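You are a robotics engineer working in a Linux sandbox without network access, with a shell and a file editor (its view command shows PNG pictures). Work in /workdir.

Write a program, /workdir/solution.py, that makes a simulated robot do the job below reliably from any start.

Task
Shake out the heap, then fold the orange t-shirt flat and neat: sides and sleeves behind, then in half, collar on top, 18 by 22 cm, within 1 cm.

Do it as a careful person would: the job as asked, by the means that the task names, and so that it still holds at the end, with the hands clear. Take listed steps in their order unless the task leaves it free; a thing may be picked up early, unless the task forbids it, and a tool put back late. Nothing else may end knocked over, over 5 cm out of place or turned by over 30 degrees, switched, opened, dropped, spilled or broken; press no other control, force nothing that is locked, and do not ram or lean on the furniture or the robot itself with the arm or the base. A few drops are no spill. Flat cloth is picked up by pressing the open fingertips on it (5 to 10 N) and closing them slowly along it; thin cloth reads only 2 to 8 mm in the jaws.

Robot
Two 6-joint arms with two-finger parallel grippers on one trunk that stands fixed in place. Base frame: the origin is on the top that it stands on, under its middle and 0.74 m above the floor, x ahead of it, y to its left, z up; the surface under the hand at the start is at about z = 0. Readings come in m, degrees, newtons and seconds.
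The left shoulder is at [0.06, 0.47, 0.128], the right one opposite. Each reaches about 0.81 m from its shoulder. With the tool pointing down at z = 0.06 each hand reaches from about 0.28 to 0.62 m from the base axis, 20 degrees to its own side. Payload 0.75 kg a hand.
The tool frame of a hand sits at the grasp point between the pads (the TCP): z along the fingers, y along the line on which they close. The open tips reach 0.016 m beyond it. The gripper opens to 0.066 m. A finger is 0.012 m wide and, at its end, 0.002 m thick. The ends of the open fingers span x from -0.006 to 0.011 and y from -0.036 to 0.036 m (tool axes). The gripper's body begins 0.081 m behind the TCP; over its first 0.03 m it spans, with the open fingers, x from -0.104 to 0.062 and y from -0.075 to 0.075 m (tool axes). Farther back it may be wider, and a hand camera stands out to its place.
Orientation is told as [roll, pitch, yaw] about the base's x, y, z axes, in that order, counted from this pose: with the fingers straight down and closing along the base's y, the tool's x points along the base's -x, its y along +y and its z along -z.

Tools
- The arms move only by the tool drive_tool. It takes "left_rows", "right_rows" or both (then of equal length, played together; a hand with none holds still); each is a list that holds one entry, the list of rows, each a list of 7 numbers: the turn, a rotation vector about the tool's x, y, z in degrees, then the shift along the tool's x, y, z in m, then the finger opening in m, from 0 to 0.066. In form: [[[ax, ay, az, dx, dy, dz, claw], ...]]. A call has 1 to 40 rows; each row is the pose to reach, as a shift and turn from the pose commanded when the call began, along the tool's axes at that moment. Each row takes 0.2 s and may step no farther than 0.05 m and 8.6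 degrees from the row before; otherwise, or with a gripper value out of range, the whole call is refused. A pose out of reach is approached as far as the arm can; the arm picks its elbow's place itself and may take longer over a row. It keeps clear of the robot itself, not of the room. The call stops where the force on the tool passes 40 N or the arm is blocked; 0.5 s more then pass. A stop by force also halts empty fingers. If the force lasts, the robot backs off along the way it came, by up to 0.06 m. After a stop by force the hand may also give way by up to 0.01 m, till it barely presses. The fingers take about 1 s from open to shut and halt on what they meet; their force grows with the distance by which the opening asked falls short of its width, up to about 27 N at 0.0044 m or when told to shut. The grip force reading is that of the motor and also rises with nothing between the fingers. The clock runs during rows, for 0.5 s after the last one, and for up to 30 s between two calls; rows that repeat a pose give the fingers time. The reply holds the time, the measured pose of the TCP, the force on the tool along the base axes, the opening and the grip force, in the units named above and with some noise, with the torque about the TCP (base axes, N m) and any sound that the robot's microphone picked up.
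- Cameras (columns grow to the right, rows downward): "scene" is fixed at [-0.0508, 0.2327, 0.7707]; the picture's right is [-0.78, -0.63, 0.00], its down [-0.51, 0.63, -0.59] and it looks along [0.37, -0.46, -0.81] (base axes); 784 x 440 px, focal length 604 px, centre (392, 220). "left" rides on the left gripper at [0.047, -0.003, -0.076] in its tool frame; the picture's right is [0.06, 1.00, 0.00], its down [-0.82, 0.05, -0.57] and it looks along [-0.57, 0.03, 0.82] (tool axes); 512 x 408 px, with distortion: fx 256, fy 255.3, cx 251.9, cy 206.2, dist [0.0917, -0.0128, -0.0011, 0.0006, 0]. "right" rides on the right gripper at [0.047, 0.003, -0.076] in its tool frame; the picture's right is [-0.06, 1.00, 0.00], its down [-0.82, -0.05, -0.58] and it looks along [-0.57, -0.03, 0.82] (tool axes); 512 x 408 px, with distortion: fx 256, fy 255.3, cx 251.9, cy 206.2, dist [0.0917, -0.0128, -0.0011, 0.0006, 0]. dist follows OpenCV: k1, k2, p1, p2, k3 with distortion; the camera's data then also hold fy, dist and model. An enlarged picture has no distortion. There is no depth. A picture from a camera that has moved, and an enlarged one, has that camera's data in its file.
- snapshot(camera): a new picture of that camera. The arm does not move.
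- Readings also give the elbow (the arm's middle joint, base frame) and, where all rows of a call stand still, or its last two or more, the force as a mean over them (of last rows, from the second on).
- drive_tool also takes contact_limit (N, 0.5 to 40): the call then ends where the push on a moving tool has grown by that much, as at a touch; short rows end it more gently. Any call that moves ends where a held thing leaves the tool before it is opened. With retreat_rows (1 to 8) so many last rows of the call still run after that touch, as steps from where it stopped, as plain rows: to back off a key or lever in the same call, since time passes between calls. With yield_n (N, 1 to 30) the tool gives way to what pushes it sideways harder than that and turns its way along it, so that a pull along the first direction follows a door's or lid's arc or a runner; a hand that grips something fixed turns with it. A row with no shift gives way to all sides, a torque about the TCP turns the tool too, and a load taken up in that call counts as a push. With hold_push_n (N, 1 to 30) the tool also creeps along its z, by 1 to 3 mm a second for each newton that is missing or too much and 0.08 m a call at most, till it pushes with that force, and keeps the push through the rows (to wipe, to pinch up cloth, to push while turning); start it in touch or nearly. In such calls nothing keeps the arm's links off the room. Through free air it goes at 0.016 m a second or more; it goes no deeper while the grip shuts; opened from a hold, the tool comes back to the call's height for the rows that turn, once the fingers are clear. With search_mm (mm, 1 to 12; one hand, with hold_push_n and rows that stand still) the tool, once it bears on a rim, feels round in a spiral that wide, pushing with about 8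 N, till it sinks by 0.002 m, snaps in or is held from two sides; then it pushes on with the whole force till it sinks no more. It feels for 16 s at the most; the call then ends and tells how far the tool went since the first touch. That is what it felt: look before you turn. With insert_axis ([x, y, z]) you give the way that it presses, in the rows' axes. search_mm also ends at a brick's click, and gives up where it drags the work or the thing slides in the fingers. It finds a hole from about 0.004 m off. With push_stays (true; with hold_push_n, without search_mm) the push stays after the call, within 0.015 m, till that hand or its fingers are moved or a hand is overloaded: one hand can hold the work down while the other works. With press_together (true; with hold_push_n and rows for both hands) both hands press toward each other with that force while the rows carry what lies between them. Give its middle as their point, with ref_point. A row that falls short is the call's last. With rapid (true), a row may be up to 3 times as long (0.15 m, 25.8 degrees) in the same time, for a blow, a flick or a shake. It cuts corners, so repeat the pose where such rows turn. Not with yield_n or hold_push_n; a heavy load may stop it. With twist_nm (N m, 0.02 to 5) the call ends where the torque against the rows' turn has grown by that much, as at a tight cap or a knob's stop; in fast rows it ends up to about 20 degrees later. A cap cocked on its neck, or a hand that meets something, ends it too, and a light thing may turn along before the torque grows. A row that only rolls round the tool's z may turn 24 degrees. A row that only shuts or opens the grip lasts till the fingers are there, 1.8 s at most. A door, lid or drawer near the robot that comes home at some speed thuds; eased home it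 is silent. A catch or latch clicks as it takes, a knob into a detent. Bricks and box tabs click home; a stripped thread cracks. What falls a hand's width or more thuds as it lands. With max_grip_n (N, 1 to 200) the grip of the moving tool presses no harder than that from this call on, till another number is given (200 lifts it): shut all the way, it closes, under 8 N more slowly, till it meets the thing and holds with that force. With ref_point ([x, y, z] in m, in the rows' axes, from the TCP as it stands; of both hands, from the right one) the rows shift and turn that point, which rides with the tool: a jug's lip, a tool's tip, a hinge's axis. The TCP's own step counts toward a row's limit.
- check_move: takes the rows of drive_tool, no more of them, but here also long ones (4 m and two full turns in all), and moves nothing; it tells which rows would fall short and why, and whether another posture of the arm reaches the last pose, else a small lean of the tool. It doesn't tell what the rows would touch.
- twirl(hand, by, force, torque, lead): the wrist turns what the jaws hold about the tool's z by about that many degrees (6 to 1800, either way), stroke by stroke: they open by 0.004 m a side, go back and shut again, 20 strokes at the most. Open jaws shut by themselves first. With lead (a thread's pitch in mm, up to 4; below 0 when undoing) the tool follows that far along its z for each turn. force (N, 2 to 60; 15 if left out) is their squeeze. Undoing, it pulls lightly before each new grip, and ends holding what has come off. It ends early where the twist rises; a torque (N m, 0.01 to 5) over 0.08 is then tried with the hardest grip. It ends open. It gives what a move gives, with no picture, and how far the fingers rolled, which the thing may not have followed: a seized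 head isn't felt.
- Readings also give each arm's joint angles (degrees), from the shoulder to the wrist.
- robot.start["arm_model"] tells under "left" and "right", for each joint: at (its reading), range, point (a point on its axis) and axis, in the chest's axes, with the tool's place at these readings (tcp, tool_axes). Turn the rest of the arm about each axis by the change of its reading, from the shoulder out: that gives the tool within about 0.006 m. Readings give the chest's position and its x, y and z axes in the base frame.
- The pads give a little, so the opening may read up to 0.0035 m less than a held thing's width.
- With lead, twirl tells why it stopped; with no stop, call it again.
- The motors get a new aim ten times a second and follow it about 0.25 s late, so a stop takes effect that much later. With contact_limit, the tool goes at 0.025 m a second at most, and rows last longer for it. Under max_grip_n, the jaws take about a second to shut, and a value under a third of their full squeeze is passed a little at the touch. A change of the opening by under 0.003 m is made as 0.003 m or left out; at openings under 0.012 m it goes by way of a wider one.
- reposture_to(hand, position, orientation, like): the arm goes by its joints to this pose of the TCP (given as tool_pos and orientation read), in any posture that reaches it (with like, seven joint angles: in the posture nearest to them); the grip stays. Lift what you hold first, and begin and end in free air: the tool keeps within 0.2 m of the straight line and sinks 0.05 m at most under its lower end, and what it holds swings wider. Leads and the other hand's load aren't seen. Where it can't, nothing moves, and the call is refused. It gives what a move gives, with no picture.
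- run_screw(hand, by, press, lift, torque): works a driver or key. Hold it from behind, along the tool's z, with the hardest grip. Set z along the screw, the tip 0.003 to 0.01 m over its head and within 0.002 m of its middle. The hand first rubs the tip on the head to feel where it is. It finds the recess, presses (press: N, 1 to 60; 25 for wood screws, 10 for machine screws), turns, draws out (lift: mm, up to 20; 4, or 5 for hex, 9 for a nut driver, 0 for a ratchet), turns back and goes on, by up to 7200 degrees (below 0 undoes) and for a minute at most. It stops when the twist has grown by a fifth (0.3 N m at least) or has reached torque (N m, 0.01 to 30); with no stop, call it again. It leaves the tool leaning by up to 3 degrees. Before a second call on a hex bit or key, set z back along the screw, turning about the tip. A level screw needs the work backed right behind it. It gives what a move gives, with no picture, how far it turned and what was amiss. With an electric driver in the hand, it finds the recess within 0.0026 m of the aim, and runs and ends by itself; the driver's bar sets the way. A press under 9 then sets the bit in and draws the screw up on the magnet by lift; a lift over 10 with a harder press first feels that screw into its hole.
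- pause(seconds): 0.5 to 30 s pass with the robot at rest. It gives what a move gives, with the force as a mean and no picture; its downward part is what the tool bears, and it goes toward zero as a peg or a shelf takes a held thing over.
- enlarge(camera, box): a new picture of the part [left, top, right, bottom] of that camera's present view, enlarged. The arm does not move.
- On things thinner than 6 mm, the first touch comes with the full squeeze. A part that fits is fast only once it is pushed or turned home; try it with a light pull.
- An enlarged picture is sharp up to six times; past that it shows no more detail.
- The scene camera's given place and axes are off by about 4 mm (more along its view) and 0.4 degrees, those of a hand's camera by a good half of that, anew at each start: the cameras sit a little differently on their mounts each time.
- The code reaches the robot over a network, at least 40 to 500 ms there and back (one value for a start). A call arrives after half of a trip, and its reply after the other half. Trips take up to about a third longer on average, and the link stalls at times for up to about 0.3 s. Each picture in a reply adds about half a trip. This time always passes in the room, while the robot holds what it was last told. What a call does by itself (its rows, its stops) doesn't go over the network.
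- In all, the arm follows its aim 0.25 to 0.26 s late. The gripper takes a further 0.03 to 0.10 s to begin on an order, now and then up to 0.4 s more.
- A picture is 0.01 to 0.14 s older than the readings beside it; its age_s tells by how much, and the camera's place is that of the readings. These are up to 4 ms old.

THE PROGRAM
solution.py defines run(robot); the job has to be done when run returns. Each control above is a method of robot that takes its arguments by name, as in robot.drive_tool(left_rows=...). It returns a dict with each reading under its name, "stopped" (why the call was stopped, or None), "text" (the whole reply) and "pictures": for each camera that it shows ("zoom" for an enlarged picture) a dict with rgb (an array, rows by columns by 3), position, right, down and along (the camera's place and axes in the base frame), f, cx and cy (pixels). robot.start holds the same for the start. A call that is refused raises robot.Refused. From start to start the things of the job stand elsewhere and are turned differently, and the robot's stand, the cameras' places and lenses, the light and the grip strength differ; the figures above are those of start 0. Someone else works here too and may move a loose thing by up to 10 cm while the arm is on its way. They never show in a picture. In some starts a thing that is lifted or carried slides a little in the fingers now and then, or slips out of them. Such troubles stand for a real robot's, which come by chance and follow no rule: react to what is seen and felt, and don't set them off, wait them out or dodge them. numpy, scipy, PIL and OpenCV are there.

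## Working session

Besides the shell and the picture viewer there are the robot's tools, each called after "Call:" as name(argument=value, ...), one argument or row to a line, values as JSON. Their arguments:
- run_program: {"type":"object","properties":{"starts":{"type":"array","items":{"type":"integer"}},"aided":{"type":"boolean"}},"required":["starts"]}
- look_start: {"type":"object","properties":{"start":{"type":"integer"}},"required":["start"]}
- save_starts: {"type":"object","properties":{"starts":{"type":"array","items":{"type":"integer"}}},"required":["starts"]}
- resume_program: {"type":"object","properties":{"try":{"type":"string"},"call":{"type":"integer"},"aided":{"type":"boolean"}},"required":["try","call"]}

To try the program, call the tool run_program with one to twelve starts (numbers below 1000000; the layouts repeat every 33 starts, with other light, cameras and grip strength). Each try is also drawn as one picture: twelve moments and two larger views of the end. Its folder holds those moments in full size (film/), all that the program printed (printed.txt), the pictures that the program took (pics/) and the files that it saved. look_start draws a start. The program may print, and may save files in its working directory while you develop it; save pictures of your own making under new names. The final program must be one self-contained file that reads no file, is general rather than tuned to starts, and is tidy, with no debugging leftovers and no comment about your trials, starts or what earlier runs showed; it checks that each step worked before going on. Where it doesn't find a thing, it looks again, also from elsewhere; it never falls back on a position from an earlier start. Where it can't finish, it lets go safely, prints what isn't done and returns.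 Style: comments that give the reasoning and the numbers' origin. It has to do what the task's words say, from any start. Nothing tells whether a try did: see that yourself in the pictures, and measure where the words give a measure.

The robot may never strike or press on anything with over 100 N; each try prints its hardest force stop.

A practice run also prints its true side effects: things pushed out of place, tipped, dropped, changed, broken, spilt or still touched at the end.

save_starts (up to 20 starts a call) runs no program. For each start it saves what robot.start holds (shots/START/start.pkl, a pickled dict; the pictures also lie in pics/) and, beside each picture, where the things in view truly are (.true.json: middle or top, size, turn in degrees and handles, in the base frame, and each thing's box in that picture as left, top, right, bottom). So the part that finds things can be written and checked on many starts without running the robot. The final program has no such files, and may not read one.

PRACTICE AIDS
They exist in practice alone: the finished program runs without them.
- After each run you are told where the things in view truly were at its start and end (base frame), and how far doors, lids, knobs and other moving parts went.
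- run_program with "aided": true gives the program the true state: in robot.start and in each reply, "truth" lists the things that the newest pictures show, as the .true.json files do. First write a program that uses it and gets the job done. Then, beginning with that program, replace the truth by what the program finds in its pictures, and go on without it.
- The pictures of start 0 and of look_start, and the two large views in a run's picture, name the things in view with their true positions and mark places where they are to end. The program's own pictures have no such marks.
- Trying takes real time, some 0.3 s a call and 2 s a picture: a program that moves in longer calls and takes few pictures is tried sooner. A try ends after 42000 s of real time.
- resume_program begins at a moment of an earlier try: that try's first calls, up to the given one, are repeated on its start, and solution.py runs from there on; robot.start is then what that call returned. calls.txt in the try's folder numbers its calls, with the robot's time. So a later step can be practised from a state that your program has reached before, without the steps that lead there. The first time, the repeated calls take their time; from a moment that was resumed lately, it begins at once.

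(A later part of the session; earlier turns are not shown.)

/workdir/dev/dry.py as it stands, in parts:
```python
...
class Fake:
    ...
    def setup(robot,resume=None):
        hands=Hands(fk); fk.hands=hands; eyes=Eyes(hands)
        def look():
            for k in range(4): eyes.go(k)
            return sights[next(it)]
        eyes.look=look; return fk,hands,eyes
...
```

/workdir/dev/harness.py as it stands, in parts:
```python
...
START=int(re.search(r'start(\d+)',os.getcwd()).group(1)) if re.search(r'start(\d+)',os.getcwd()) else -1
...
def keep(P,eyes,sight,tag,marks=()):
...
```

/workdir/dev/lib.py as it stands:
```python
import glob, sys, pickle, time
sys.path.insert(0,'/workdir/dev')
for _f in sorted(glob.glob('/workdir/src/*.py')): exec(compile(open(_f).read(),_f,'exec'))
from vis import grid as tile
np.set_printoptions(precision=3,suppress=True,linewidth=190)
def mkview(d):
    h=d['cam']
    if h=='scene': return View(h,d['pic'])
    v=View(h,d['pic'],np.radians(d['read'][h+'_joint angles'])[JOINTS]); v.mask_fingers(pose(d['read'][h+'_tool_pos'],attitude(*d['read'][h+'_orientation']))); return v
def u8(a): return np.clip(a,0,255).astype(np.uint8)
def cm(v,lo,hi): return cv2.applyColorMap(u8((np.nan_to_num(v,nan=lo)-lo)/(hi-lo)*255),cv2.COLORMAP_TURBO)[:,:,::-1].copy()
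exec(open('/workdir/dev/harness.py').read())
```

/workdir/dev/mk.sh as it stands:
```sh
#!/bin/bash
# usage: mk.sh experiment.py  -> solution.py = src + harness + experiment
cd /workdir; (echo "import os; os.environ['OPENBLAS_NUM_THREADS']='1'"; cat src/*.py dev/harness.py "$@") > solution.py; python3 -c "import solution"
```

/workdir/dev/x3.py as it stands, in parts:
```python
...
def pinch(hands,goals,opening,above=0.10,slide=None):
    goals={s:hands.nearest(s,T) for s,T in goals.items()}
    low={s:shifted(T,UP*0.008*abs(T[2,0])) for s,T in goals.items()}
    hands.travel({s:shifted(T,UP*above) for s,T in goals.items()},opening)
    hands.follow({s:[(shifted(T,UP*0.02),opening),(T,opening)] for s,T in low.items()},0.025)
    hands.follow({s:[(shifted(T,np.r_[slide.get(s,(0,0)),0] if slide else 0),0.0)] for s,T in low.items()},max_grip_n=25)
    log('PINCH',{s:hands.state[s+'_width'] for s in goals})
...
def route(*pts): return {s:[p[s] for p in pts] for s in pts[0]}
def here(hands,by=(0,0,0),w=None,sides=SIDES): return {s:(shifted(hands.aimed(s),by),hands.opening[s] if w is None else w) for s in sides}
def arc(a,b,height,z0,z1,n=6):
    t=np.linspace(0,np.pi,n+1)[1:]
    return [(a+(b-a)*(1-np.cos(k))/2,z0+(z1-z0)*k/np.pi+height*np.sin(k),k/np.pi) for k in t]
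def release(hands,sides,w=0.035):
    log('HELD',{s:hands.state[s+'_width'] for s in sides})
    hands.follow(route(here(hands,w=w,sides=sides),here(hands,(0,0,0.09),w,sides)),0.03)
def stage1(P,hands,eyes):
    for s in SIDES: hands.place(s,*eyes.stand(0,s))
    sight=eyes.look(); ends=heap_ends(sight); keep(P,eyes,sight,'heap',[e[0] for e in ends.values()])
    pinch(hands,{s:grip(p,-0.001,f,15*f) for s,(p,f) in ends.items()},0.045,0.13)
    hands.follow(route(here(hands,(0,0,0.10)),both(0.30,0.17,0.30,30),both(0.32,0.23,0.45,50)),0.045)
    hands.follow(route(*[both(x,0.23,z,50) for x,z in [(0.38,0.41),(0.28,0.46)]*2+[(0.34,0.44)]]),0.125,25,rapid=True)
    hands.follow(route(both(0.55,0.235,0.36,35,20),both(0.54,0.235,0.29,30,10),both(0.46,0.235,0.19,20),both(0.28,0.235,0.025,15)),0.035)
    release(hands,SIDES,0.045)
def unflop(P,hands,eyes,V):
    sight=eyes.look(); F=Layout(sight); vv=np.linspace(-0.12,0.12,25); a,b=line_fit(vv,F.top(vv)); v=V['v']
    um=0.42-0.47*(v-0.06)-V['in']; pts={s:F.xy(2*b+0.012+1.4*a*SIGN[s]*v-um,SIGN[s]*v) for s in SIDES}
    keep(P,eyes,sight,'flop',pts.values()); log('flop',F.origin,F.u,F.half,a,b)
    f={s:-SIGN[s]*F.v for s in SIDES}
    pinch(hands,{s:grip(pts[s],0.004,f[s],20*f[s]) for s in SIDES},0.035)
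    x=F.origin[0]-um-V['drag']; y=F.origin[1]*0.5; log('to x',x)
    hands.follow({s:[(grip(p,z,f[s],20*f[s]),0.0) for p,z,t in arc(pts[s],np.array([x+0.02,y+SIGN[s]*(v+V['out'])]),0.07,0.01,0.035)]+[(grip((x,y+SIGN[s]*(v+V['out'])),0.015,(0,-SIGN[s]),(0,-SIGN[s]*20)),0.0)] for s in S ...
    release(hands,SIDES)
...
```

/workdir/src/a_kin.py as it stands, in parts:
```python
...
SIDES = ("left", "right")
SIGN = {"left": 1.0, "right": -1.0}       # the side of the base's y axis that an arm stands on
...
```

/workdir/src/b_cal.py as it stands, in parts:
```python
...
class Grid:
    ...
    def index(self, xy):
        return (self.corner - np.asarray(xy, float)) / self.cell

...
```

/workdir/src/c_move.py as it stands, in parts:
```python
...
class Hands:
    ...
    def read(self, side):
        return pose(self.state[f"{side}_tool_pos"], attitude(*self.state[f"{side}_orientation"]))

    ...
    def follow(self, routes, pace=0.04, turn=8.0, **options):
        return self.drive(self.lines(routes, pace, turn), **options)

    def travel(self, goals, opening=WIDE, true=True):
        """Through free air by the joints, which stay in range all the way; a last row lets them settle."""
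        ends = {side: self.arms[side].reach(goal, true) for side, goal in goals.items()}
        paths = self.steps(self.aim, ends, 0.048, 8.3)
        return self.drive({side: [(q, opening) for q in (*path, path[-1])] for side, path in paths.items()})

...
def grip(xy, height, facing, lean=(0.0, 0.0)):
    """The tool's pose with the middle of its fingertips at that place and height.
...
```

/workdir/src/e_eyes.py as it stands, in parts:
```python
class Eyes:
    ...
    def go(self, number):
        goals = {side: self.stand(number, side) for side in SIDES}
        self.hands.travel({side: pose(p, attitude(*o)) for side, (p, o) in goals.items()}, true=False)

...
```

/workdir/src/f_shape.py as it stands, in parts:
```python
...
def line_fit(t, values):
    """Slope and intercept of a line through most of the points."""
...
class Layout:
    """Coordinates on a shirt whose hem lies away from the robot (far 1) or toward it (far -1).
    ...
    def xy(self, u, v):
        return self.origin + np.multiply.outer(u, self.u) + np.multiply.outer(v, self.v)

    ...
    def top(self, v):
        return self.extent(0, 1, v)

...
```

View /tmp/m.png

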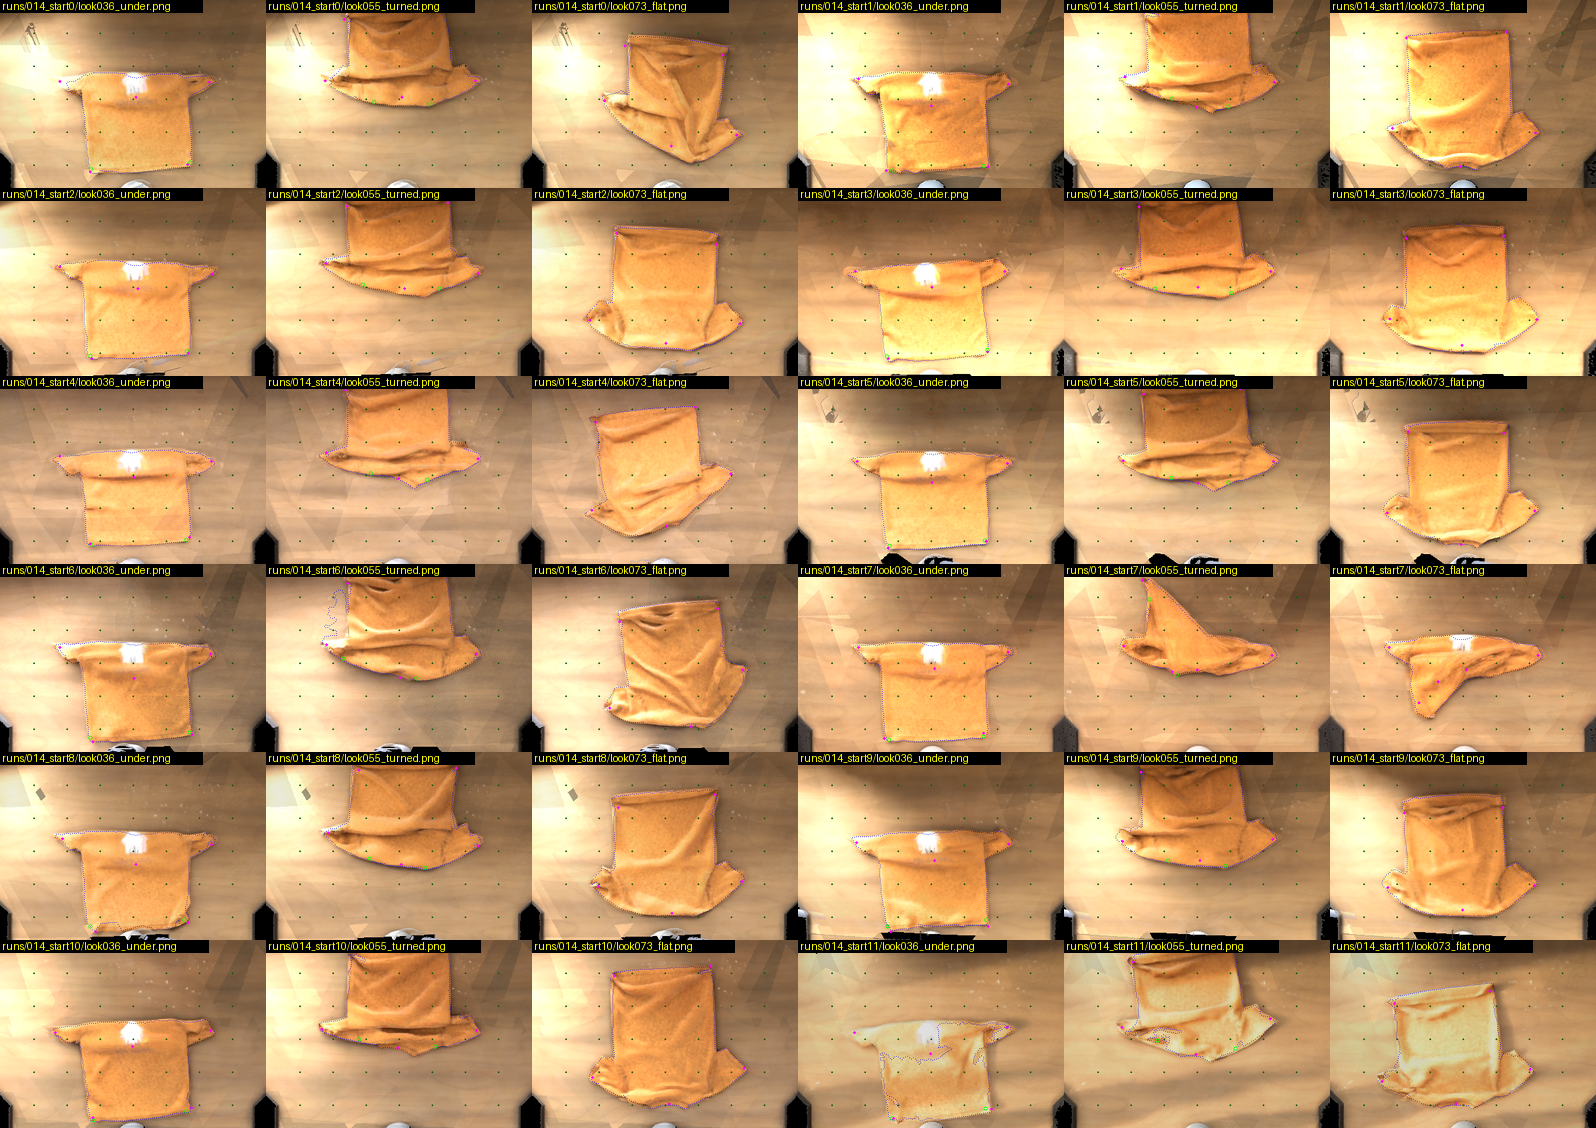

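```bash
cd /workdir; python3 - <<'E'
s=open('dev/x3.py').read()
a=s.index("def unflop"); 
s=s[:a]+'''def wipe(hands,strokes,z,opening=0.0,**opt):
    # strokes: side -> (a,b,facing,lean)
    hands.travel({s:grip(a,0.08,f,l) for s,(a,b,f,l) in strokes.items()},opening)
    hands.follow({s:[(grip(a,0.03,f,l),opening),(grip(a,z,f,l),opening)] for s,(a,b,f,l) in strokes.items()},0.025)
    hands.follow({s:[(grip(b,z,f,l),opening)] for s,(a,b,f,l) in strokes.items()},0.02,**opt)
    hands.follow(route(here(hands,(0,0,0.09),sides=list(strokes))),0.03)
def pin(hands,s,xy):
    f=np.array([0,-SIGN[s]]); hands.travel({s:grip(xy,0.08,f,30*f)},0.0); hands.follow({s:[(grip(xy,0.03,f,30*f),0.0),(grip(xy,0.0,f,30*f),0.0)]},0.025)
def unflop(P,hands,eyes,n):
    sight=eyes.look(); F=Layout(sight); vv=np.linspace(-0.12,0.12,25); a,b=line_fit(vv,F.top(vv))
    mat=lambda v: 0.42-0.47*(abs(v)-0.06) if abs(v)>0.05 else 0.405
    spot=lambda v,inset: F.xy(2*b+0.012+1.4*a*v-mat(v)+inset,v)
    goal=lambda v,more: np.array([F.origin[0]-mat(v)-more,F.origin[1]*0.5+v])
    f={s:-SIGN[s]*F.v for s in SIDES}; v=0.10 if n==11 else 0.085
    keep(P,eyes,sight,'flop',[spot(v,0),spot(-v,0)]); eyes.go(0)
    if n<3: wipe(hands,{s:(spot(SIGN[s]*v,0.014),goal(SIGN[s]*v,0.02),f[s],25*f[s]) for s in SIDES},(0.009,0.010,0.004)[n],**({'hold_push_n':2} if n==1 else {}))
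    elif n==3:
        pin(hands,'left',F.xy(0.07,0.0)); wipe(hands,{'right':(spot(0,0.012),goal(0,-0.01),-F.u,15*F.u)},0.006,0.066); hands.follow(route(here(hands,(0,0,0.09),sides=['left'])))
    elif n<7:
        for s,o in(SIDES[::-1],SIDES):
            k=SIGN[s]; pin(hands,o,F.xy(0.06,k*0.03)); wipe(hands,{s:(spot(k*v,-0.015 if n==6 else 0.014),goal(k*v,0.015),f[s],20*f[s])},(0.006,0.009,0.006)[n-4],**({'hold_push_n':2} if n==5 else {}))
            hands.follow(route(here(hands,(0,0,0.09),sides=[o])))
            if s=='right': keep(P,eyes,eyes.look(),'one')
            eyes.go(0)
    else:
        z,tilt,sl={7:(0.004,0,0.018),8:(0.007,0,0.018),9:(0.006,8,0.018),10:(0.006,8,-0.012),11:(0.008,15,0.018)}[n]
        pts={s:spot(SIGN[s]*v,0.002) for s in SIDES}; lean={s:20*f[s]-tilt*F.u for s in SIDES}
        pinch(hands,{s:grip(pts[s],z,f[s],lean[s]) for s in SIDES},0.04,slide={s:sl*F.u for s in SIDES})
        hands.follow({s:[(grip(p,z,f[s],20*f[s]),0.0) for p,z,t in arc(pts[s]+sl*F.u,goal(SIGN[s]*v,0.0),0.08,0.012,0.035)]+[(grip(goal(SIGN[s]*v,0.02),0.015,f[s],20*f[s]),0.0)] for s in SIDES},0.025)
        release(hands,SIDES)
    keep(P,eyes,eyes.look(),'flat')
def run(robot):
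    P,hands,eyes=setup(robot); n=START%12
    stage1(P,hands,eyes); unflop(P,hands,eyes,n)
'''
open('dev/x5.py','w').write(s)
E
R=runs/013_start5; python3 dev/dry.py dev/x5.py $R/look015_heap.pkl $R/look035_flop.pkl $R/look053_flat.pkl $R/look053_flat.pkl; dev/mk.sh dev/x5.py
```

```text
0 ok 201 0.7
1 ok 190 0.7
2 ok 202 0.8
3 ok 221 0.7
4 ok 323 1.1
5 ok 301 1.0
6 ok 326 1.0
7 ok 207 0.8
8 ok 205 0.8
9 ok 206 0.8
10 ok 209 0.8
11 ok 206 0.8
```

```bash
cd /workdir; ls; ls dev src runs | head -150; wc -l src/*.py dev/*.py; cat dev/mk.sh
```

```text
dev
pics
runs
shots
solution.py
src
start0
dev:
ba0.py
ba1.py
ba2.py
base0.py
dry.py
harness.py
kin.py
lib.py
mk.sh
mont.py
segall.py
views.py
vis.py
x1.py
x2.py
x3.py
x4.py
x5.py
zoom.py

runs:
002_start1
004_start0
005_start0
006_start0
007_start0
008_start0
009_start0
010_start1
010_start13
010_start2
010_start21
011_start0
011_start1
011_start13
011_start14
011_start2
011_start20
011_start23
011_start3
012_start0
012_start1
012_start10
012_start11
012_start2
012_start3
012_start4
012_start5
012_start6
012_start7
012_start8
012_start9
013_start0
013_start1
013_start10
013_start11
013_start2
013_start3
013_start4
013_start5
013_start6
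013_start7
013_start8
013_start9
014_start0
014_start1
014_start10
014_start11
014_start2
014_start3
014_start4
014_start5
014_start6
014_start7
014_start8
014_start9

src:
a_kin.py
b_cal.py
c_move.py
d_see.py
e_eyes.py
f_shape.py
  128 src/a_kin.py
  268 src/b_cal.py
  122 src/c_move.py
   96 src/d_see.py
   29 src/e_eyes.py
   62 src/f_shape.py
   64 dev/ba0.py
   49 dev/ba1.py
   29 dev/ba2.py
   56 dev/base0.py
   37 dev/dry.py
   67 dev/harness.py
   27 dev/kin.py
   12 dev/lib.py
   17 dev/mont.py
   15 dev/segall.py
   17 dev/views.py
   33 dev/vis.py
   49 dev/x1.py
  106 dev/x2.py
   89 dev/x3.py
  104 dev/x4.py
   68 dev/x5.py
   17 dev/zoom.py
 1561 total
#!/bin/bash
# usage: mk.sh experiment.py  -> solution.py = src + harness + experiment
cd /workdir; (echo "import os; os.environ['OPENBLAS_NUM_THREADS']='1'"; cat src/*.py dev/harness.py "$@") > solution.py; python3 -c "import solution"
```

```bash
cd /workdir; cat src/a_kin.py src/b_cal.py src/c_move.py
```

```text
import cv2
import numpy as np
from scipy import ndimage, optimize

SIDES = ("left", "right")
SIGN = {"left": 1.0, "right": -1.0}       # the side of the base's y axis that an arm stands on
JOINTS = [0, 1, 3, 4, 5, 6]               # the third of the seven listed joints is a dummy
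TIP = 0.016                               # the fingertips reach this far beyond the TCP
WIDE = 0.066                              # the fingers' full opening
UP = np.array([0.0, 0.0, 1.0])


class Unfinished(Exception):
    """The job cannot be taken further; the text says what is missing."""


# ---------------------------------------------------------------- geometry

def unit(v):
    v = np.asarray(v, float)
    return v / max(np.linalg.norm(v), 1e-12)


def rotation(vector):
    return cv2.Rodrigues(np.asarray(vector, float))[0]


def rotation_vector(R):
    return cv2.Rodrigues(np.ascontiguousarray(R))[0].ravel()


def pose(position, R):
    T = np.eye(4)
    T[:3, :3], T[:3, 3] = R, position
    return T


def attitude(roll, pitch, yaw):
    """Tool axes for an orientation as the robot tells it, in degrees."""
    a, b, c = np.radians([roll, pitch, yaw])
    return rotation([0, 0, c]) @ rotation([0, b, 0]) @ rotation([a, 0, 0]) @ np.diag([-1.0, 1.0, -1.0])


def gap(A, B):
    """Distance (m) and angle (degrees) between two poses."""
    turn = rotation_vector(A[:3, :3].T @ B[:3, :3])
    return np.linalg.norm(A[:3, 3] - B[:3, 3]), np.degrees(np.linalg.norm(turn))


def between(A, B, share):
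    """A pose on the way from A to B, with the fingertips on a straight line."""
    R = A[:3, :3] @ rotation(share * rotation_vector(A[:3, :3].T @ B[:3, :3]))
    return pose(tips(A) + share * (tips(B) - tips(A)) - TIP * R[:, 2], R)


def tips(T):
    return T[:3, 3] + TIP * T[:3, 2]


def shifted(T, by):
    return pose(T[:3, 3] + by, T[:3, :3])


class Arm:
    """One arm's kinematics from robot.start. Joint angles are in radians.

    `offset` is what the true joint angles have beyond the readings; Calibration finds it.
    """

    def __init__(self, start, side):
        model, chest = start["arm_model"][side], np.array(start["chest position"])
        self.rest = np.radians(model["at"])[JOINTS]
        self.points = np.array(model["point"])[JOINTS] + chest
        self.axes = np.array([unit(a) for a in np.array(model["axis"])[JOINTS]])
        u, _, vt = np.linalg.svd(np.array(model["tool_axes"]).T)
        self.tool = pose(np.array(model["tcp"]) + chest, u @ vt)
        self.shoulder = self.points[1]
        self.offset = np.zeros(6)
        # Keep 3 degrees off the joints' ends, and the elbow at 28 degrees or more:
        # it is straight at 11, where a small step of the tool needs a large one of the joints.
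        self.low, self.high = np.radians(np.array(model["range"])[JOINTS] + [3.0, -3.0]).T
        self.low[2] = np.radians(28.0)

    def chain(self, q):
        """The tool's pose, and each joint's point and axis."""
        T, points, axes = np.eye(4), np.empty((6, 3)), np.empty((6, 3))
        for j in range(6):
            points[j] = T[:3, :3] @ self.points[j] + T[:3, 3]
            axes[j] = T[:3, :3] @ self.axes[j]
            R = rotation(self.axes[j] * (q[j] - self.rest[j]))
            T = T @ pose(self.points[j] - R @ self.points[j], R)
        return T @ self.tool, points, axes

    def read_pose(self, q):
        return self.chain(q)[0]

    def true_pose(self, q):
        return self.chain(q + self.offset)[0]

    def solve(self, goal, q, true=True):
        """Joint readings near q that put the fingertips where goal has them, or None.

        Where a joint is at its end the tool leans instead, by choice about the line on which the
        jaws close, as that keeps both tips level.
        """
        offset, q = self.offset if true else 0.0, np.clip(q, self.low, self.high)
        W = goal[:3, :3] @ np.diag([0.02, 0.005, 0.02]) @ goal[:3, :3].T
        for _ in range(30):
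            T, points, axes = self.chain(q + offset)
            error = np.r_[tips(goal) - tips(T), W @ rotation_vector(goal[:3, :3] @ T[:3, :3].T)]
            J = np.vstack([np.cross(axes, tips(T) - points).T, W @ axes.T])
            step = np.linalg.solve(J.T @ J + 1e-6 * np.eye(6), J.T @ error)
            bounds = np.maximum(self.low - q, -0.25), np.minimum(self.high - q, 0.25)
            if (step < bounds[0]).any() or (step > bounds[1]).any():
                step = optimize.lsq_linear(1e3 * J, 1e3 * error, bounds, method="bvls").x
            if np.abs(step).max() < 3e-4:
                break
            q = q + step
        return q if np.linalg.norm(error[:3]) < 0.002 else None

    def reach(self, goal, true=True):
        """Joint readings for goal in the usual posture (elbow up, wrist bent down), or None."""
        out = goal[:2, 3] - self.shoulder[:2]
        handed = -np.sign(self.axes[0][2])            # 1 where the waist turns clockwise
        waist = -handed * np.arctan2(out[1], out[0])
        yaw = np.arctan2(-goal[0, 1], goal[1, 1])
        roll = (waist + handed * yaw + np.pi) % (2 * np.pi) - np.pi
        return self.solve(goal, np.clip([waist, 0.2, 1.4, 0.0, 1.3, roll], self.low, self.high), true)


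# ---------------------------------------------------------------- pictures

class Grid:
    """A map of the table top: rows run along -x, columns along -y."""

    def __init__(self, cell, x=(0.03, 0.63), y=(-0.42, 0.42)):
        self.cell, self.corner = cell, np.array([x[1], y[1]])
        self.shape = (round((x[1] - x[0]) / cell), round((y[1] - y[0]) / cell))
        self.xy = self.place(np.moveaxis(np.indices(self.shape), 0, -1))

    def place(self, index):
        return self.corner - self.cell * np.asarray(index, float)

    def index(self, xy):
        return (self.corner - np.asarray(xy, float)) / self.cell

    def at(self, image, xy):
        index = np.moveaxis(self.index(xy), -1, 0)
        return ndimage.map_coordinates(image.astype(np.float32), index.reshape(2, -1), order=1).reshape(index.shape[1:])


def disc(radius):
    size = 2 * max(1, round(radius)) + 1
    return cv2.getStructuringElement(cv2.MORPH_ELLIPSE, (size, size))


def blur(image, sigma, weight=None):
    if weight is None:
        return cv2.GaussianBlur(image.astype(np.float32), (0, 0), sigma)
    return blur(image * weight, sigma) / (blur(weight, sigma) + 1e-6)


class View:
    """One picture, with its camera's place as read and as calibrated."""

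    def __init__(self, camera, picture, q=None):
        self.camera, self.q = camera, q
        self.rgb = np.ascontiguousarray(picture["rgb"], np.uint8)
        self.focal = np.array([picture["f"], picture.get("fy", picture["f"])])
        self.centre = np.array([picture["cx"], picture["cy"]])
        self.dist = np.array(picture["dist"] if picture.get("dist") is not None else np.zeros(5), float)
        u, _, vt = np.linalg.svd(np.array([picture[k] for k in ("right", "down", "along")]).T)
        self.read = pose(picture["position"], u @ vt)
        self.true = self.read.copy()
        self.own = np.zeros(6)                  # this view's small turn and shift beyond the arm's offsets
        self.clear = np.ones(self.rgb.shape[:2], np.uint8)

    def mask_fingers(self, tool, opening=WIDE):
        """Each open finger covers a wedge from its tip down to a corner of the picture."""
        for side in (-1, 1):
            tip = self.pixel(tool[:3, :3] @ [0.008, side * (opening / 2 - 0.004), TIP + 0.003] + tool[:3, 3], self.read)
            wedge = np.array([[0, -8], [300, 12], [300, 400], [105, 400], [-3, 30]]) * [side, 1] + tip
            cv2.fillPoly(self.clear, [np.round(wedge).astype(np.int32)], 0)

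    def pixel(self, points, T=None):
        T = self.true if T is None else T
        local = (np.asarray(points, np.float32) - T[:3, 3].astype(np.float32)) @ T[:3, :3].astype(np.float32)
        depth = np.maximum(local[..., 2], 1e-3)
        x, y = np.clip(local[..., 0] / depth, -1.5, 1.5), np.clip(local[..., 1] / depth, -1.5, 1.5)
        k1, k2, p1, p2, k3 = self.dist.astype(np.float32)
        r2 = x * x + y * y
        bend = 1 + r2 * (k1 + r2 * (k2 + r2 * k3))
        bent = np.stack([x * bend + 2 * p1 * x * y + p2 * (r2 + 2 * x * x),
                         y * bend + p1 * (r2 + 2 * y * y) + 2 * p2 * x * y], -1)
        return (self.centre - 0.5 + self.focal * bent).astype(np.float32)

    def rays(self, points):
        """Directions, in the camera's axes, in which it sees these points."""
        return (points - self.true[:3, 3]) @ self.true[:3, :3]

    def on_table(self, grid, height=0.0):
        """The picture laid on the map at that height (one or one a cell), and where it is usable."""
        uv = self.pixel(np.dstack([grid.xy, np.broadcast_to(height, grid.shape)]))
        rgb = cv2.remap(self.rgb, uv, None, cv2.INTER_LINEAR, borderMode=cv2.BORDER_REPLICATE)
        return rgb.astype(np.float32), cv2.remap(self.clear, uv, None, cv2.INTER_NEAREST) > 0


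def redness(rgb):
    """log(red / blue): about 0.7 on the wood, 1.2 on the shirt and 0 on the robot."""
    return np.log((rgb[..., 0] + 3) / (rgb[..., 2] + 3))


def texture(rgb, usable, cell):
    """Detail between 1.5 and 6 mm (weave, grain, crumbs, seams) at an even contrast."""
    robot = (blur(redness(rgb), 1.0) < 0.25) & (rgb[..., 1] < 215)
    robot = cv2.morphologyEx(robot.astype(np.uint8), cv2.MORPH_OPEN, disc(0.004 / cell))
    weight = cv2.erode((usable & (robot == 0)).astype(np.uint8), disc(0.005 / cell)).astype(np.float32)
    light = np.log(rgb[..., 1] + 10)
    fine = max(0.0013, 0.8 * cell) / cell
    detail = blur(light, fine, weight) - blur(light, 4 * fine, weight)
    return weight * detail / np.sqrt(blur(detail ** 2, 5 * fine, weight) + 0.004 ** 2), weight


def orange_blob(view, grid):
    """The largest patch that is clearly redder than the wood round it, or None."""
    rgb, usable = view.on_table(grid)
    red = blur(redness(rgb), 1.0)
    usable = usable & (red > 0.1)
    if usable.sum() * grid.cell ** 2 < 0.05:
        return None
    terms = np.dstack([np.ones(grid.shape), grid.xy, blur(np.log(rgb[..., 1] + 10), 0.03 / grid.cell, usable)])
    wood = usable
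    for _ in range(4):
        over = red - terms @ np.linalg.lstsq(terms[wood], red[wood], rcond=None)[0]
        wood = usable & (over < 0.1) & (over > -0.2)
    blob = cv2.morphologyEx((usable & (over > 0.25)).astype(np.uint8), cv2.MORPH_OPEN, disc(1))
    labels, count = ndimage.label(cv2.morphologyEx(blob, cv2.MORPH_CLOSE, disc(0.02 / grid.cell)))
    if count == 0:
        return None
    blob = ndimage.binary_fill_holes(labels == 1 + np.argmax(np.bincount(labels.ravel())[1:]))
    return blob if blob.sum() * grid.cell ** 2 > 0.004 else None


# ---------------------------------------------------------------- calibration

class Calibration:
    """Finds the joints' offsets and the cameras' seats from pictures of the same table.

    The readings put a hand's camera up to 6 degrees wrong, or 5 cm on the table. A constant offset
    in each joint explains nearly all of it, and all views must agree on where the wood's grain lies.
    Unknowns: for each hand 6 offsets and its camera's turn and shift; then the scene camera's.
    """

    FIRST = {"left": 0, "right": 12, "scene": 24}
    OWN = np.r_[np.radians([0.15] * 3), [0.0005] * 3]       # play that differs from view to view

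    def __init__(self, arms):
        self.arms = arms
        # The spreads are the robot's stated errors. The joints that lift the arm can be off by
        # little, or the fingertips would be centimetres off rather than millimetres.
        hand = np.r_[np.radians([2.5, 1.0, 1.0, 5.0, 2.0, 3.0]), np.radians([0.2] * 3), [0.0016] * 3]
        scene = np.r_[np.radians([0.35] * 3), [0.004, 0.004, 0.008]]
        self.mean = np.zeros(30)
        self.information = np.diag(np.r_[hand, hand, scene] ** -2.0)

    def place(self, view, x=None):
        """Sets the view's true pose; returns how it turns and shifts with each unknown."""
        x = self.mean if x is None else x
        first, T, slope = self.FIRST[view.camera], view.read, np.zeros((6, 30))
        if view.camera != "scene":
            arm = self.arms[view.camera]
            tool, points, axes = arm.chain(view.q + x[first:first + 6])
            T = tool @ np.linalg.inv(arm.read_pose(view.q)) @ T
            slope[:, first:first + 6] = np.vstack([axes.T, np.cross(axes, T[:3, 3] - points).T])
            first += 6
        slope[:3, first:first + 3] = slope[3:, first + 3:first + 6] = T[:3, :3]
        T = T @ pose(x[first + 3:first + 6], rotation(x[first:first + 3]))
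        view.true = pose(T[:3, 3] + view.own[3:], rotation(view.own[:3]) @ T[:3, :3])
        return slope

    def adjust(self, views, matches, x):
        """Least squares, robust to wrong matches. Returns the unknowns and their information.

        A match is (view a, view b, rays in a, rays in b, height, its doubt, covariance on the map).
        """
        size = 30 + 6 * len(views)
        prior = np.zeros((size, size))
        prior[:30, :30] = self.information
        prior[30:, 30:] = np.diag(np.tile(self.OWN, len(views)) ** -2.0)
        for width in (6.0, 3.0, 2.0, 1.5, 1.5):
            slopes = np.zeros((len(views), 6, size))
            for k, view in enumerate(views):
                slopes[k, :, :30] = self.place(view, x)
                slopes[k, :, 30 + 6 * k:36 + 6 * k] = np.eye(6)
            H = prior.copy()
            g = prior @ np.concatenate([x - self.mean] + [view.own for view in views])
            for a, b, rays_a, rays_b, height, doubt, covariance in matches:
                (spot_a, lean_a, J_a), (spot_b, lean_b, J_b) = (
                    self.footprint(views[a], rays_a, height), self.footprint(views[b], rays_b, height))
                parallax = (lean_a - lean_b) * doubt[:, None]
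                W = np.linalg.inv(covariance + parallax[:, :, None] * parallax[:, None, :])
                miss, J = spot_a - spot_b, np.concatenate([J_a, -J_b], 2)
                W /= (1 + np.einsum("ni,nij,nj->n", miss, W, miss) / width ** 2)[:, None, None]
                both, JW = np.vstack([slopes[a], slopes[b]]), np.einsum("nik,nij->njk", J, W)
                H += both.T @ np.einsum("njk,njl->kl", JW, J) @ both
                g += both.T @ np.einsum("njk,nj->k", JW, miss)
            step = -np.linalg.solve(H, g)
            x = x + step[:30]
            for k, view in enumerate(views):
                view.own = view.own + step[30 + 6 * k:36 + 6 * k]
        for view in views:
            self.place(view, x)
        return x, np.linalg.inv(np.linalg.inv(H)[:30, :30])

    @staticmethod
    def footprint(view, rays, height):
        """Where rays meet a height, their lean, and how that spot moves with the camera."""
        rays = rays @ view.true[:3, :3].T
        arm = rays * ((height - view.true[2, 3]) / rays[:, 2])[:, None]
        lean = rays[:, :2] / rays[:, 2:]
        flatten = np.concatenate([np.broadcast_to(np.eye(2), (len(rays), 2, 2)), -lean[:, :, None]], 2)
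        return view.true[:2, 3] + arm[:, :2], lean, np.concatenate([np.cross(arm[:, None], flatten), flatten], 2)

    def blob_matches(self, views):
        """The heap's middle as one rough point that all views share, about 4 cm up."""
        grid, rays = Grid(0.004, (-0.02, 0.62)), {}
        for k, view in enumerate(views):
            blob = orange_blob(view, grid)
            if blob is not None and view.on_table(grid)[1][ndimage.binary_dilation(blob, iterations=2)].mean() > 0.97:
                rays[k] = view.rays(np.r_[grid.xy[blob].mean(0), 0.0][None])
        doubt = np.eye(2)[None] * 0.012 ** 2 * max(1, len(rays) / 2)
        return [(a, b, rays[a], rays[b], np.array([0.04]), np.array([0.01]), doubt) for a in rays for b in rays if a < b]

    def patch_matches(self, views, cell, search, cloth):
        """Matches patches of grain or weave between all pairs of views; cloth tells where that lies."""
        grid = Grid(cell, (0.04, 0.58))
        maps = [texture(*view.on_table(grid), cell) for view in views]
        half, span = 11, round(search / cell)
        full = [cv2.blur(weight, (2 * half + 1,) * 2) for _, weight in maps]
        rim = half + span
        spots = np.mgrid[rim:grid.shape[0] - rim:2 * half, rim:grid.shape[1] - rim:2 * half].reshape(2, -1).T
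        matches = []
        for a in range(len(views)):
            for b in range(a + 1, len(views)):
                found = []
                for r, c in spots[(full[a][tuple(spots.T)] > 0.95) & (full[b][tuple(spots.T)] > 0.8)]:
                    score = cv2.matchTemplate(maps[b][0][r - rim:r + rim + 1, c - rim:c + rim + 1],
                                              maps[a][0][r - half:r + half + 1, c - half:c + half + 1],
                                              cv2.TM_CCORR_NORMED)
                    peak = sharp_peak(score)
                    if peak is not None:
                        found.append((r, c, *(peak[0] - span), *peak[1].ravel()))
                if found:
                    found = np.array(found)
                    here, there = grid.place(found[:, :2]), grid.place(found[:, :2] + found[:, 2:4])
                    on_cloth = cloth(here) | cloth(there)
                    matches.append((a, b, views[a].rays(np.c_[here, np.zeros(len(here))]),
                                    views[b].rays(np.c_[there, np.zeros(len(here))]),
                                    np.where(on_cloth, 0.008, 0.0), np.where(on_cloth, 0.03, 0.0003),
                                    found[:, 4:].reshape(-1, 2, 2) * cell ** 2 * len(views) / 2))
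        return matches

    def update(self, views, first):
        """Registers the views of one look and keeps what they tell. Returns the number of matches."""
        x = self.mean
        for view in views:
            self.place(view)
        rough = self.blob_matches(views) if first else []
        if rough:
            x, _ = self.adjust(views, rough, x)
        levels = [(0.003, 0.036), (0.003, 0.018), (0.002, 0.010)] if first else []
        for cell, search in levels + [(0.0015, 0.006)]:
            grid = Grid(0.004)
            blobs = [blob for blob in (orange_blob(view, grid) for view in views) if blob is not None]
            near = cv2.dilate((sum(blobs, np.zeros(grid.shape)) >= 2).astype(np.uint8), disc(4))
            matches = self.patch_matches(views, cell, search, lambda xy: grid.at(near, xy) > 0.5)
            x, information = self.adjust(views, matches + (rough if search > 0.015 else []), x)
        self.mean, self.information = x, information
        for side, arm in self.arms.items():
            arm.offset = x[self.FIRST[side]:self.FIRST[side] + 6].copy()
        return sum(len(match[2]) for match in matches)


def sharp_peak(score):
    """The best match to a fraction of a cell, with its covariance; grain fixes one direction only."""
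    r, c = np.unravel_index(np.argmax(score), score.shape)
    if not (0 < r < len(score) - 1 and 0 < c < score.shape[1] - 1 and 0.45 < score[r, c] < 0.999):
        return None
    s = score[r - 1:r + 2, c - 1:c + 2].astype(float)
    mixed = (s[0, 2] + s[2, 0] - s[0, 0] - s[2, 2]) / 4
    a, d = 2 * s[1, 1] - s[0, 1] - s[2, 1] + 0.002, 2 * s[1, 1] - s[1, 0] - s[1, 2] + 0.002
    if a * d - mixed ** 2 < 1e-5:
        return None
    spread = np.array([[d, -mixed], [-mixed, a]]) / (a * d - mixed ** 2)
    shift = np.clip(spread @ [s[2, 1] - s[0, 1], s[1, 2] - s[1, 0]] / 2, -1, 1)
    return shift + [r, c], spread * 0.06 * (1.1 - s[1, 1]) + 0.02 * np.eye(2)


# ---------------------------------------------------------------- moving

class OutOfReach(Exception):
    """A planned path has a pose that an arm cannot take; nothing has moved."""


class Hands:
    """Both arms. Takes true poses, and keeps the joint angles last commanded, as rows start there."""

    def __init__(self, robot):
        self.robot, self.state = robot, robot.start
        self.arms = {side: Arm(robot.start, side) for side in SIDES}
        self.aim = {side: self.joints(side) for side in SIDES}
        self.opening = {side: WIDE for side in SIDES}

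    def joints(self, side):
        return np.radians(self.state[f"{side}_joint angles"])[JOINTS]

    def read(self, side):
        return pose(self.state[f"{side}_tool_pos"], attitude(*self.state[f"{side}_orientation"]))

    def where(self, side):
        arm, q = self.arms[side], self.joints(side)
        return arm.true_pose(q) @ np.linalg.inv(arm.read_pose(q)) @ self.read(side)

    def aimed(self, side):
        return self.arms[side].true_pose(self.aim[side])

    def holds(self, side):
        """Shut on nothing, the jaws read 0; a pinch of the shirt reads 2 mm or more."""
        return self.opening[side] == 0 and self.state[f"{side}_width"] > 0.0008

    def drive(self, paths, **options):
        """Plays lists of (joint angles, opening). Returns False if they were cut short."""
        for first in range(0, len(next(iter(paths.values()))), 40):
            rows = {}
            for side, path in paths.items():
                arm, path = self.arms[side], path[first:first + 40]
                back = np.linalg.inv(arm.read_pose(self.aim[side]))
                steps = [(back @ arm.read_pose(q), opening) for q, opening in path]
                rows[f"{side}_rows"] = [[[*np.degrees(rotation_vector(T[:3, :3])).tolist(), *T[:3, 3].tolist(), float(opening)]
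                                         for T, opening in steps]]
                self.aim[side], self.opening[side] = path[-1]
            self.state = self.robot.drive_tool(**rows, **options)
            if self.state["stopped"] or "as far as the arm can" in self.state["text"]:
                self.aim.update({side: self.joints(side) for side in paths})
                return False
        return True

    def lines(self, routes, pace=0.04, turn=8.0):
        """Rows along straight legs; routes has for each hand as many (pose, opening) as there are legs."""
        paths = {side: [] for side in routes}
        q = {side: self.aim[side] for side in routes}
        for leg in zip(*routes.values()):
            legs = {side: (self.arms[side].true_pose(q[side]), *end) for side, end in zip(routes, leg)}
            count = max(1, max(int(np.ceil(max(np.divide(gap(A, B), (pace, turn))) - 0.01)) for A, B, _ in legs.values()))
            for k in range(count):
                ends = {side: self.arms[side].solve(between(A, B, (k + 1) / count), q[side]) for side, (A, B, _) in legs.items()}
                for side, steps in self.steps(q, ends, 1.15 * pace, turn + 0.3).items():
                    paths[side] += [(step, legs[side][2]) for step in steps]
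                q = ends
        return paths

    def steps(self, starts, ends, pace, turn):
        """Even steps of the joints, as few as keep each row within that length and turn."""
        if any(q is None for q in ends.values()):
            raise OutOfReach()
        for count in range(1, 120):
            paths = {side: np.linspace(starts[side], q, count + 1) for side, q in ends.items()}
            poses = [[self.arms[side].read_pose(q) for q in path] for side, path in paths.items()]
            if all(np.less(gap(A, B), (pace, turn)).all() for path in poses for A, B in zip(path, path[1:])):
                break
        return {side: path[1:] for side, path in paths.items()}

    def follow(self, routes, pace=0.04, turn=8.0, **options):
        return self.drive(self.lines(routes, pace, turn), **options)

    def travel(self, goals, opening=WIDE, true=True):
        """Through free air by the joints, which stay in range all the way; a last row lets them settle."""
        ends = {side: self.arms[side].reach(goal, true) for side, goal in goals.items()}
        paths = self.steps(self.aim, ends, 0.048, 8.3)
        return self.drive({side: [(q, opening) for q in (*path, path[-1])] for side, path in paths.items()})

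    def nearest(self, side, goal):
        """The pose that the arm takes for goal, with whatever lean it needs."""
        q = self.arms[side].reach(goal)
        if q is None:
            raise OutOfReach()
        return self.arms[side].true_pose(q)

    def place(self, side, position, orientation):
        """Goes to a pose as read, whatever was commanded before."""
        q = self.arms[side].reach(pose(position, attitude(*orientation)), true=False)
        self.state = self.robot.reposture_to(hand=side, position=list(position), orientation=list(orientation),
                                             like=np.insert(np.degrees(q), 2, 0.0).tolist())
        self.aim[side] = self.joints(side) if self.state["stopped"] else q

    def view(self, camera):
        picture = self.robot.snapshot(camera=camera)["pictures"][camera]
        if camera == "scene":
            return View(camera, picture)
        view = View(camera, picture, self.joints(camera))
        view.mask_fingers(self.read(camera), self.state[f"{camera}_width"])
        return view


def across(v):
    """The level direction a quarter turn to the left of v."""
    return np.array([-v[1], v[0]])


def grip(xy, height, facing, lean=(0.0, 0.0)):
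    """The tool's pose with the middle of its fingertips at that place and height.

    The camera looks toward facing, and the jaws close across that. The fingers point down, then
    lean toward the direction of lean by its length in degrees.
    """
    y = np.r_[across(unit(facing)), 0.0]
    R = rotation(np.radians([lean[1], -lean[0], 0.0])) @ np.array([np.cross(y, -UP), y, -UP]).T
    return pose(np.r_[xy, height] - TIP * R[:, 2], R)
```

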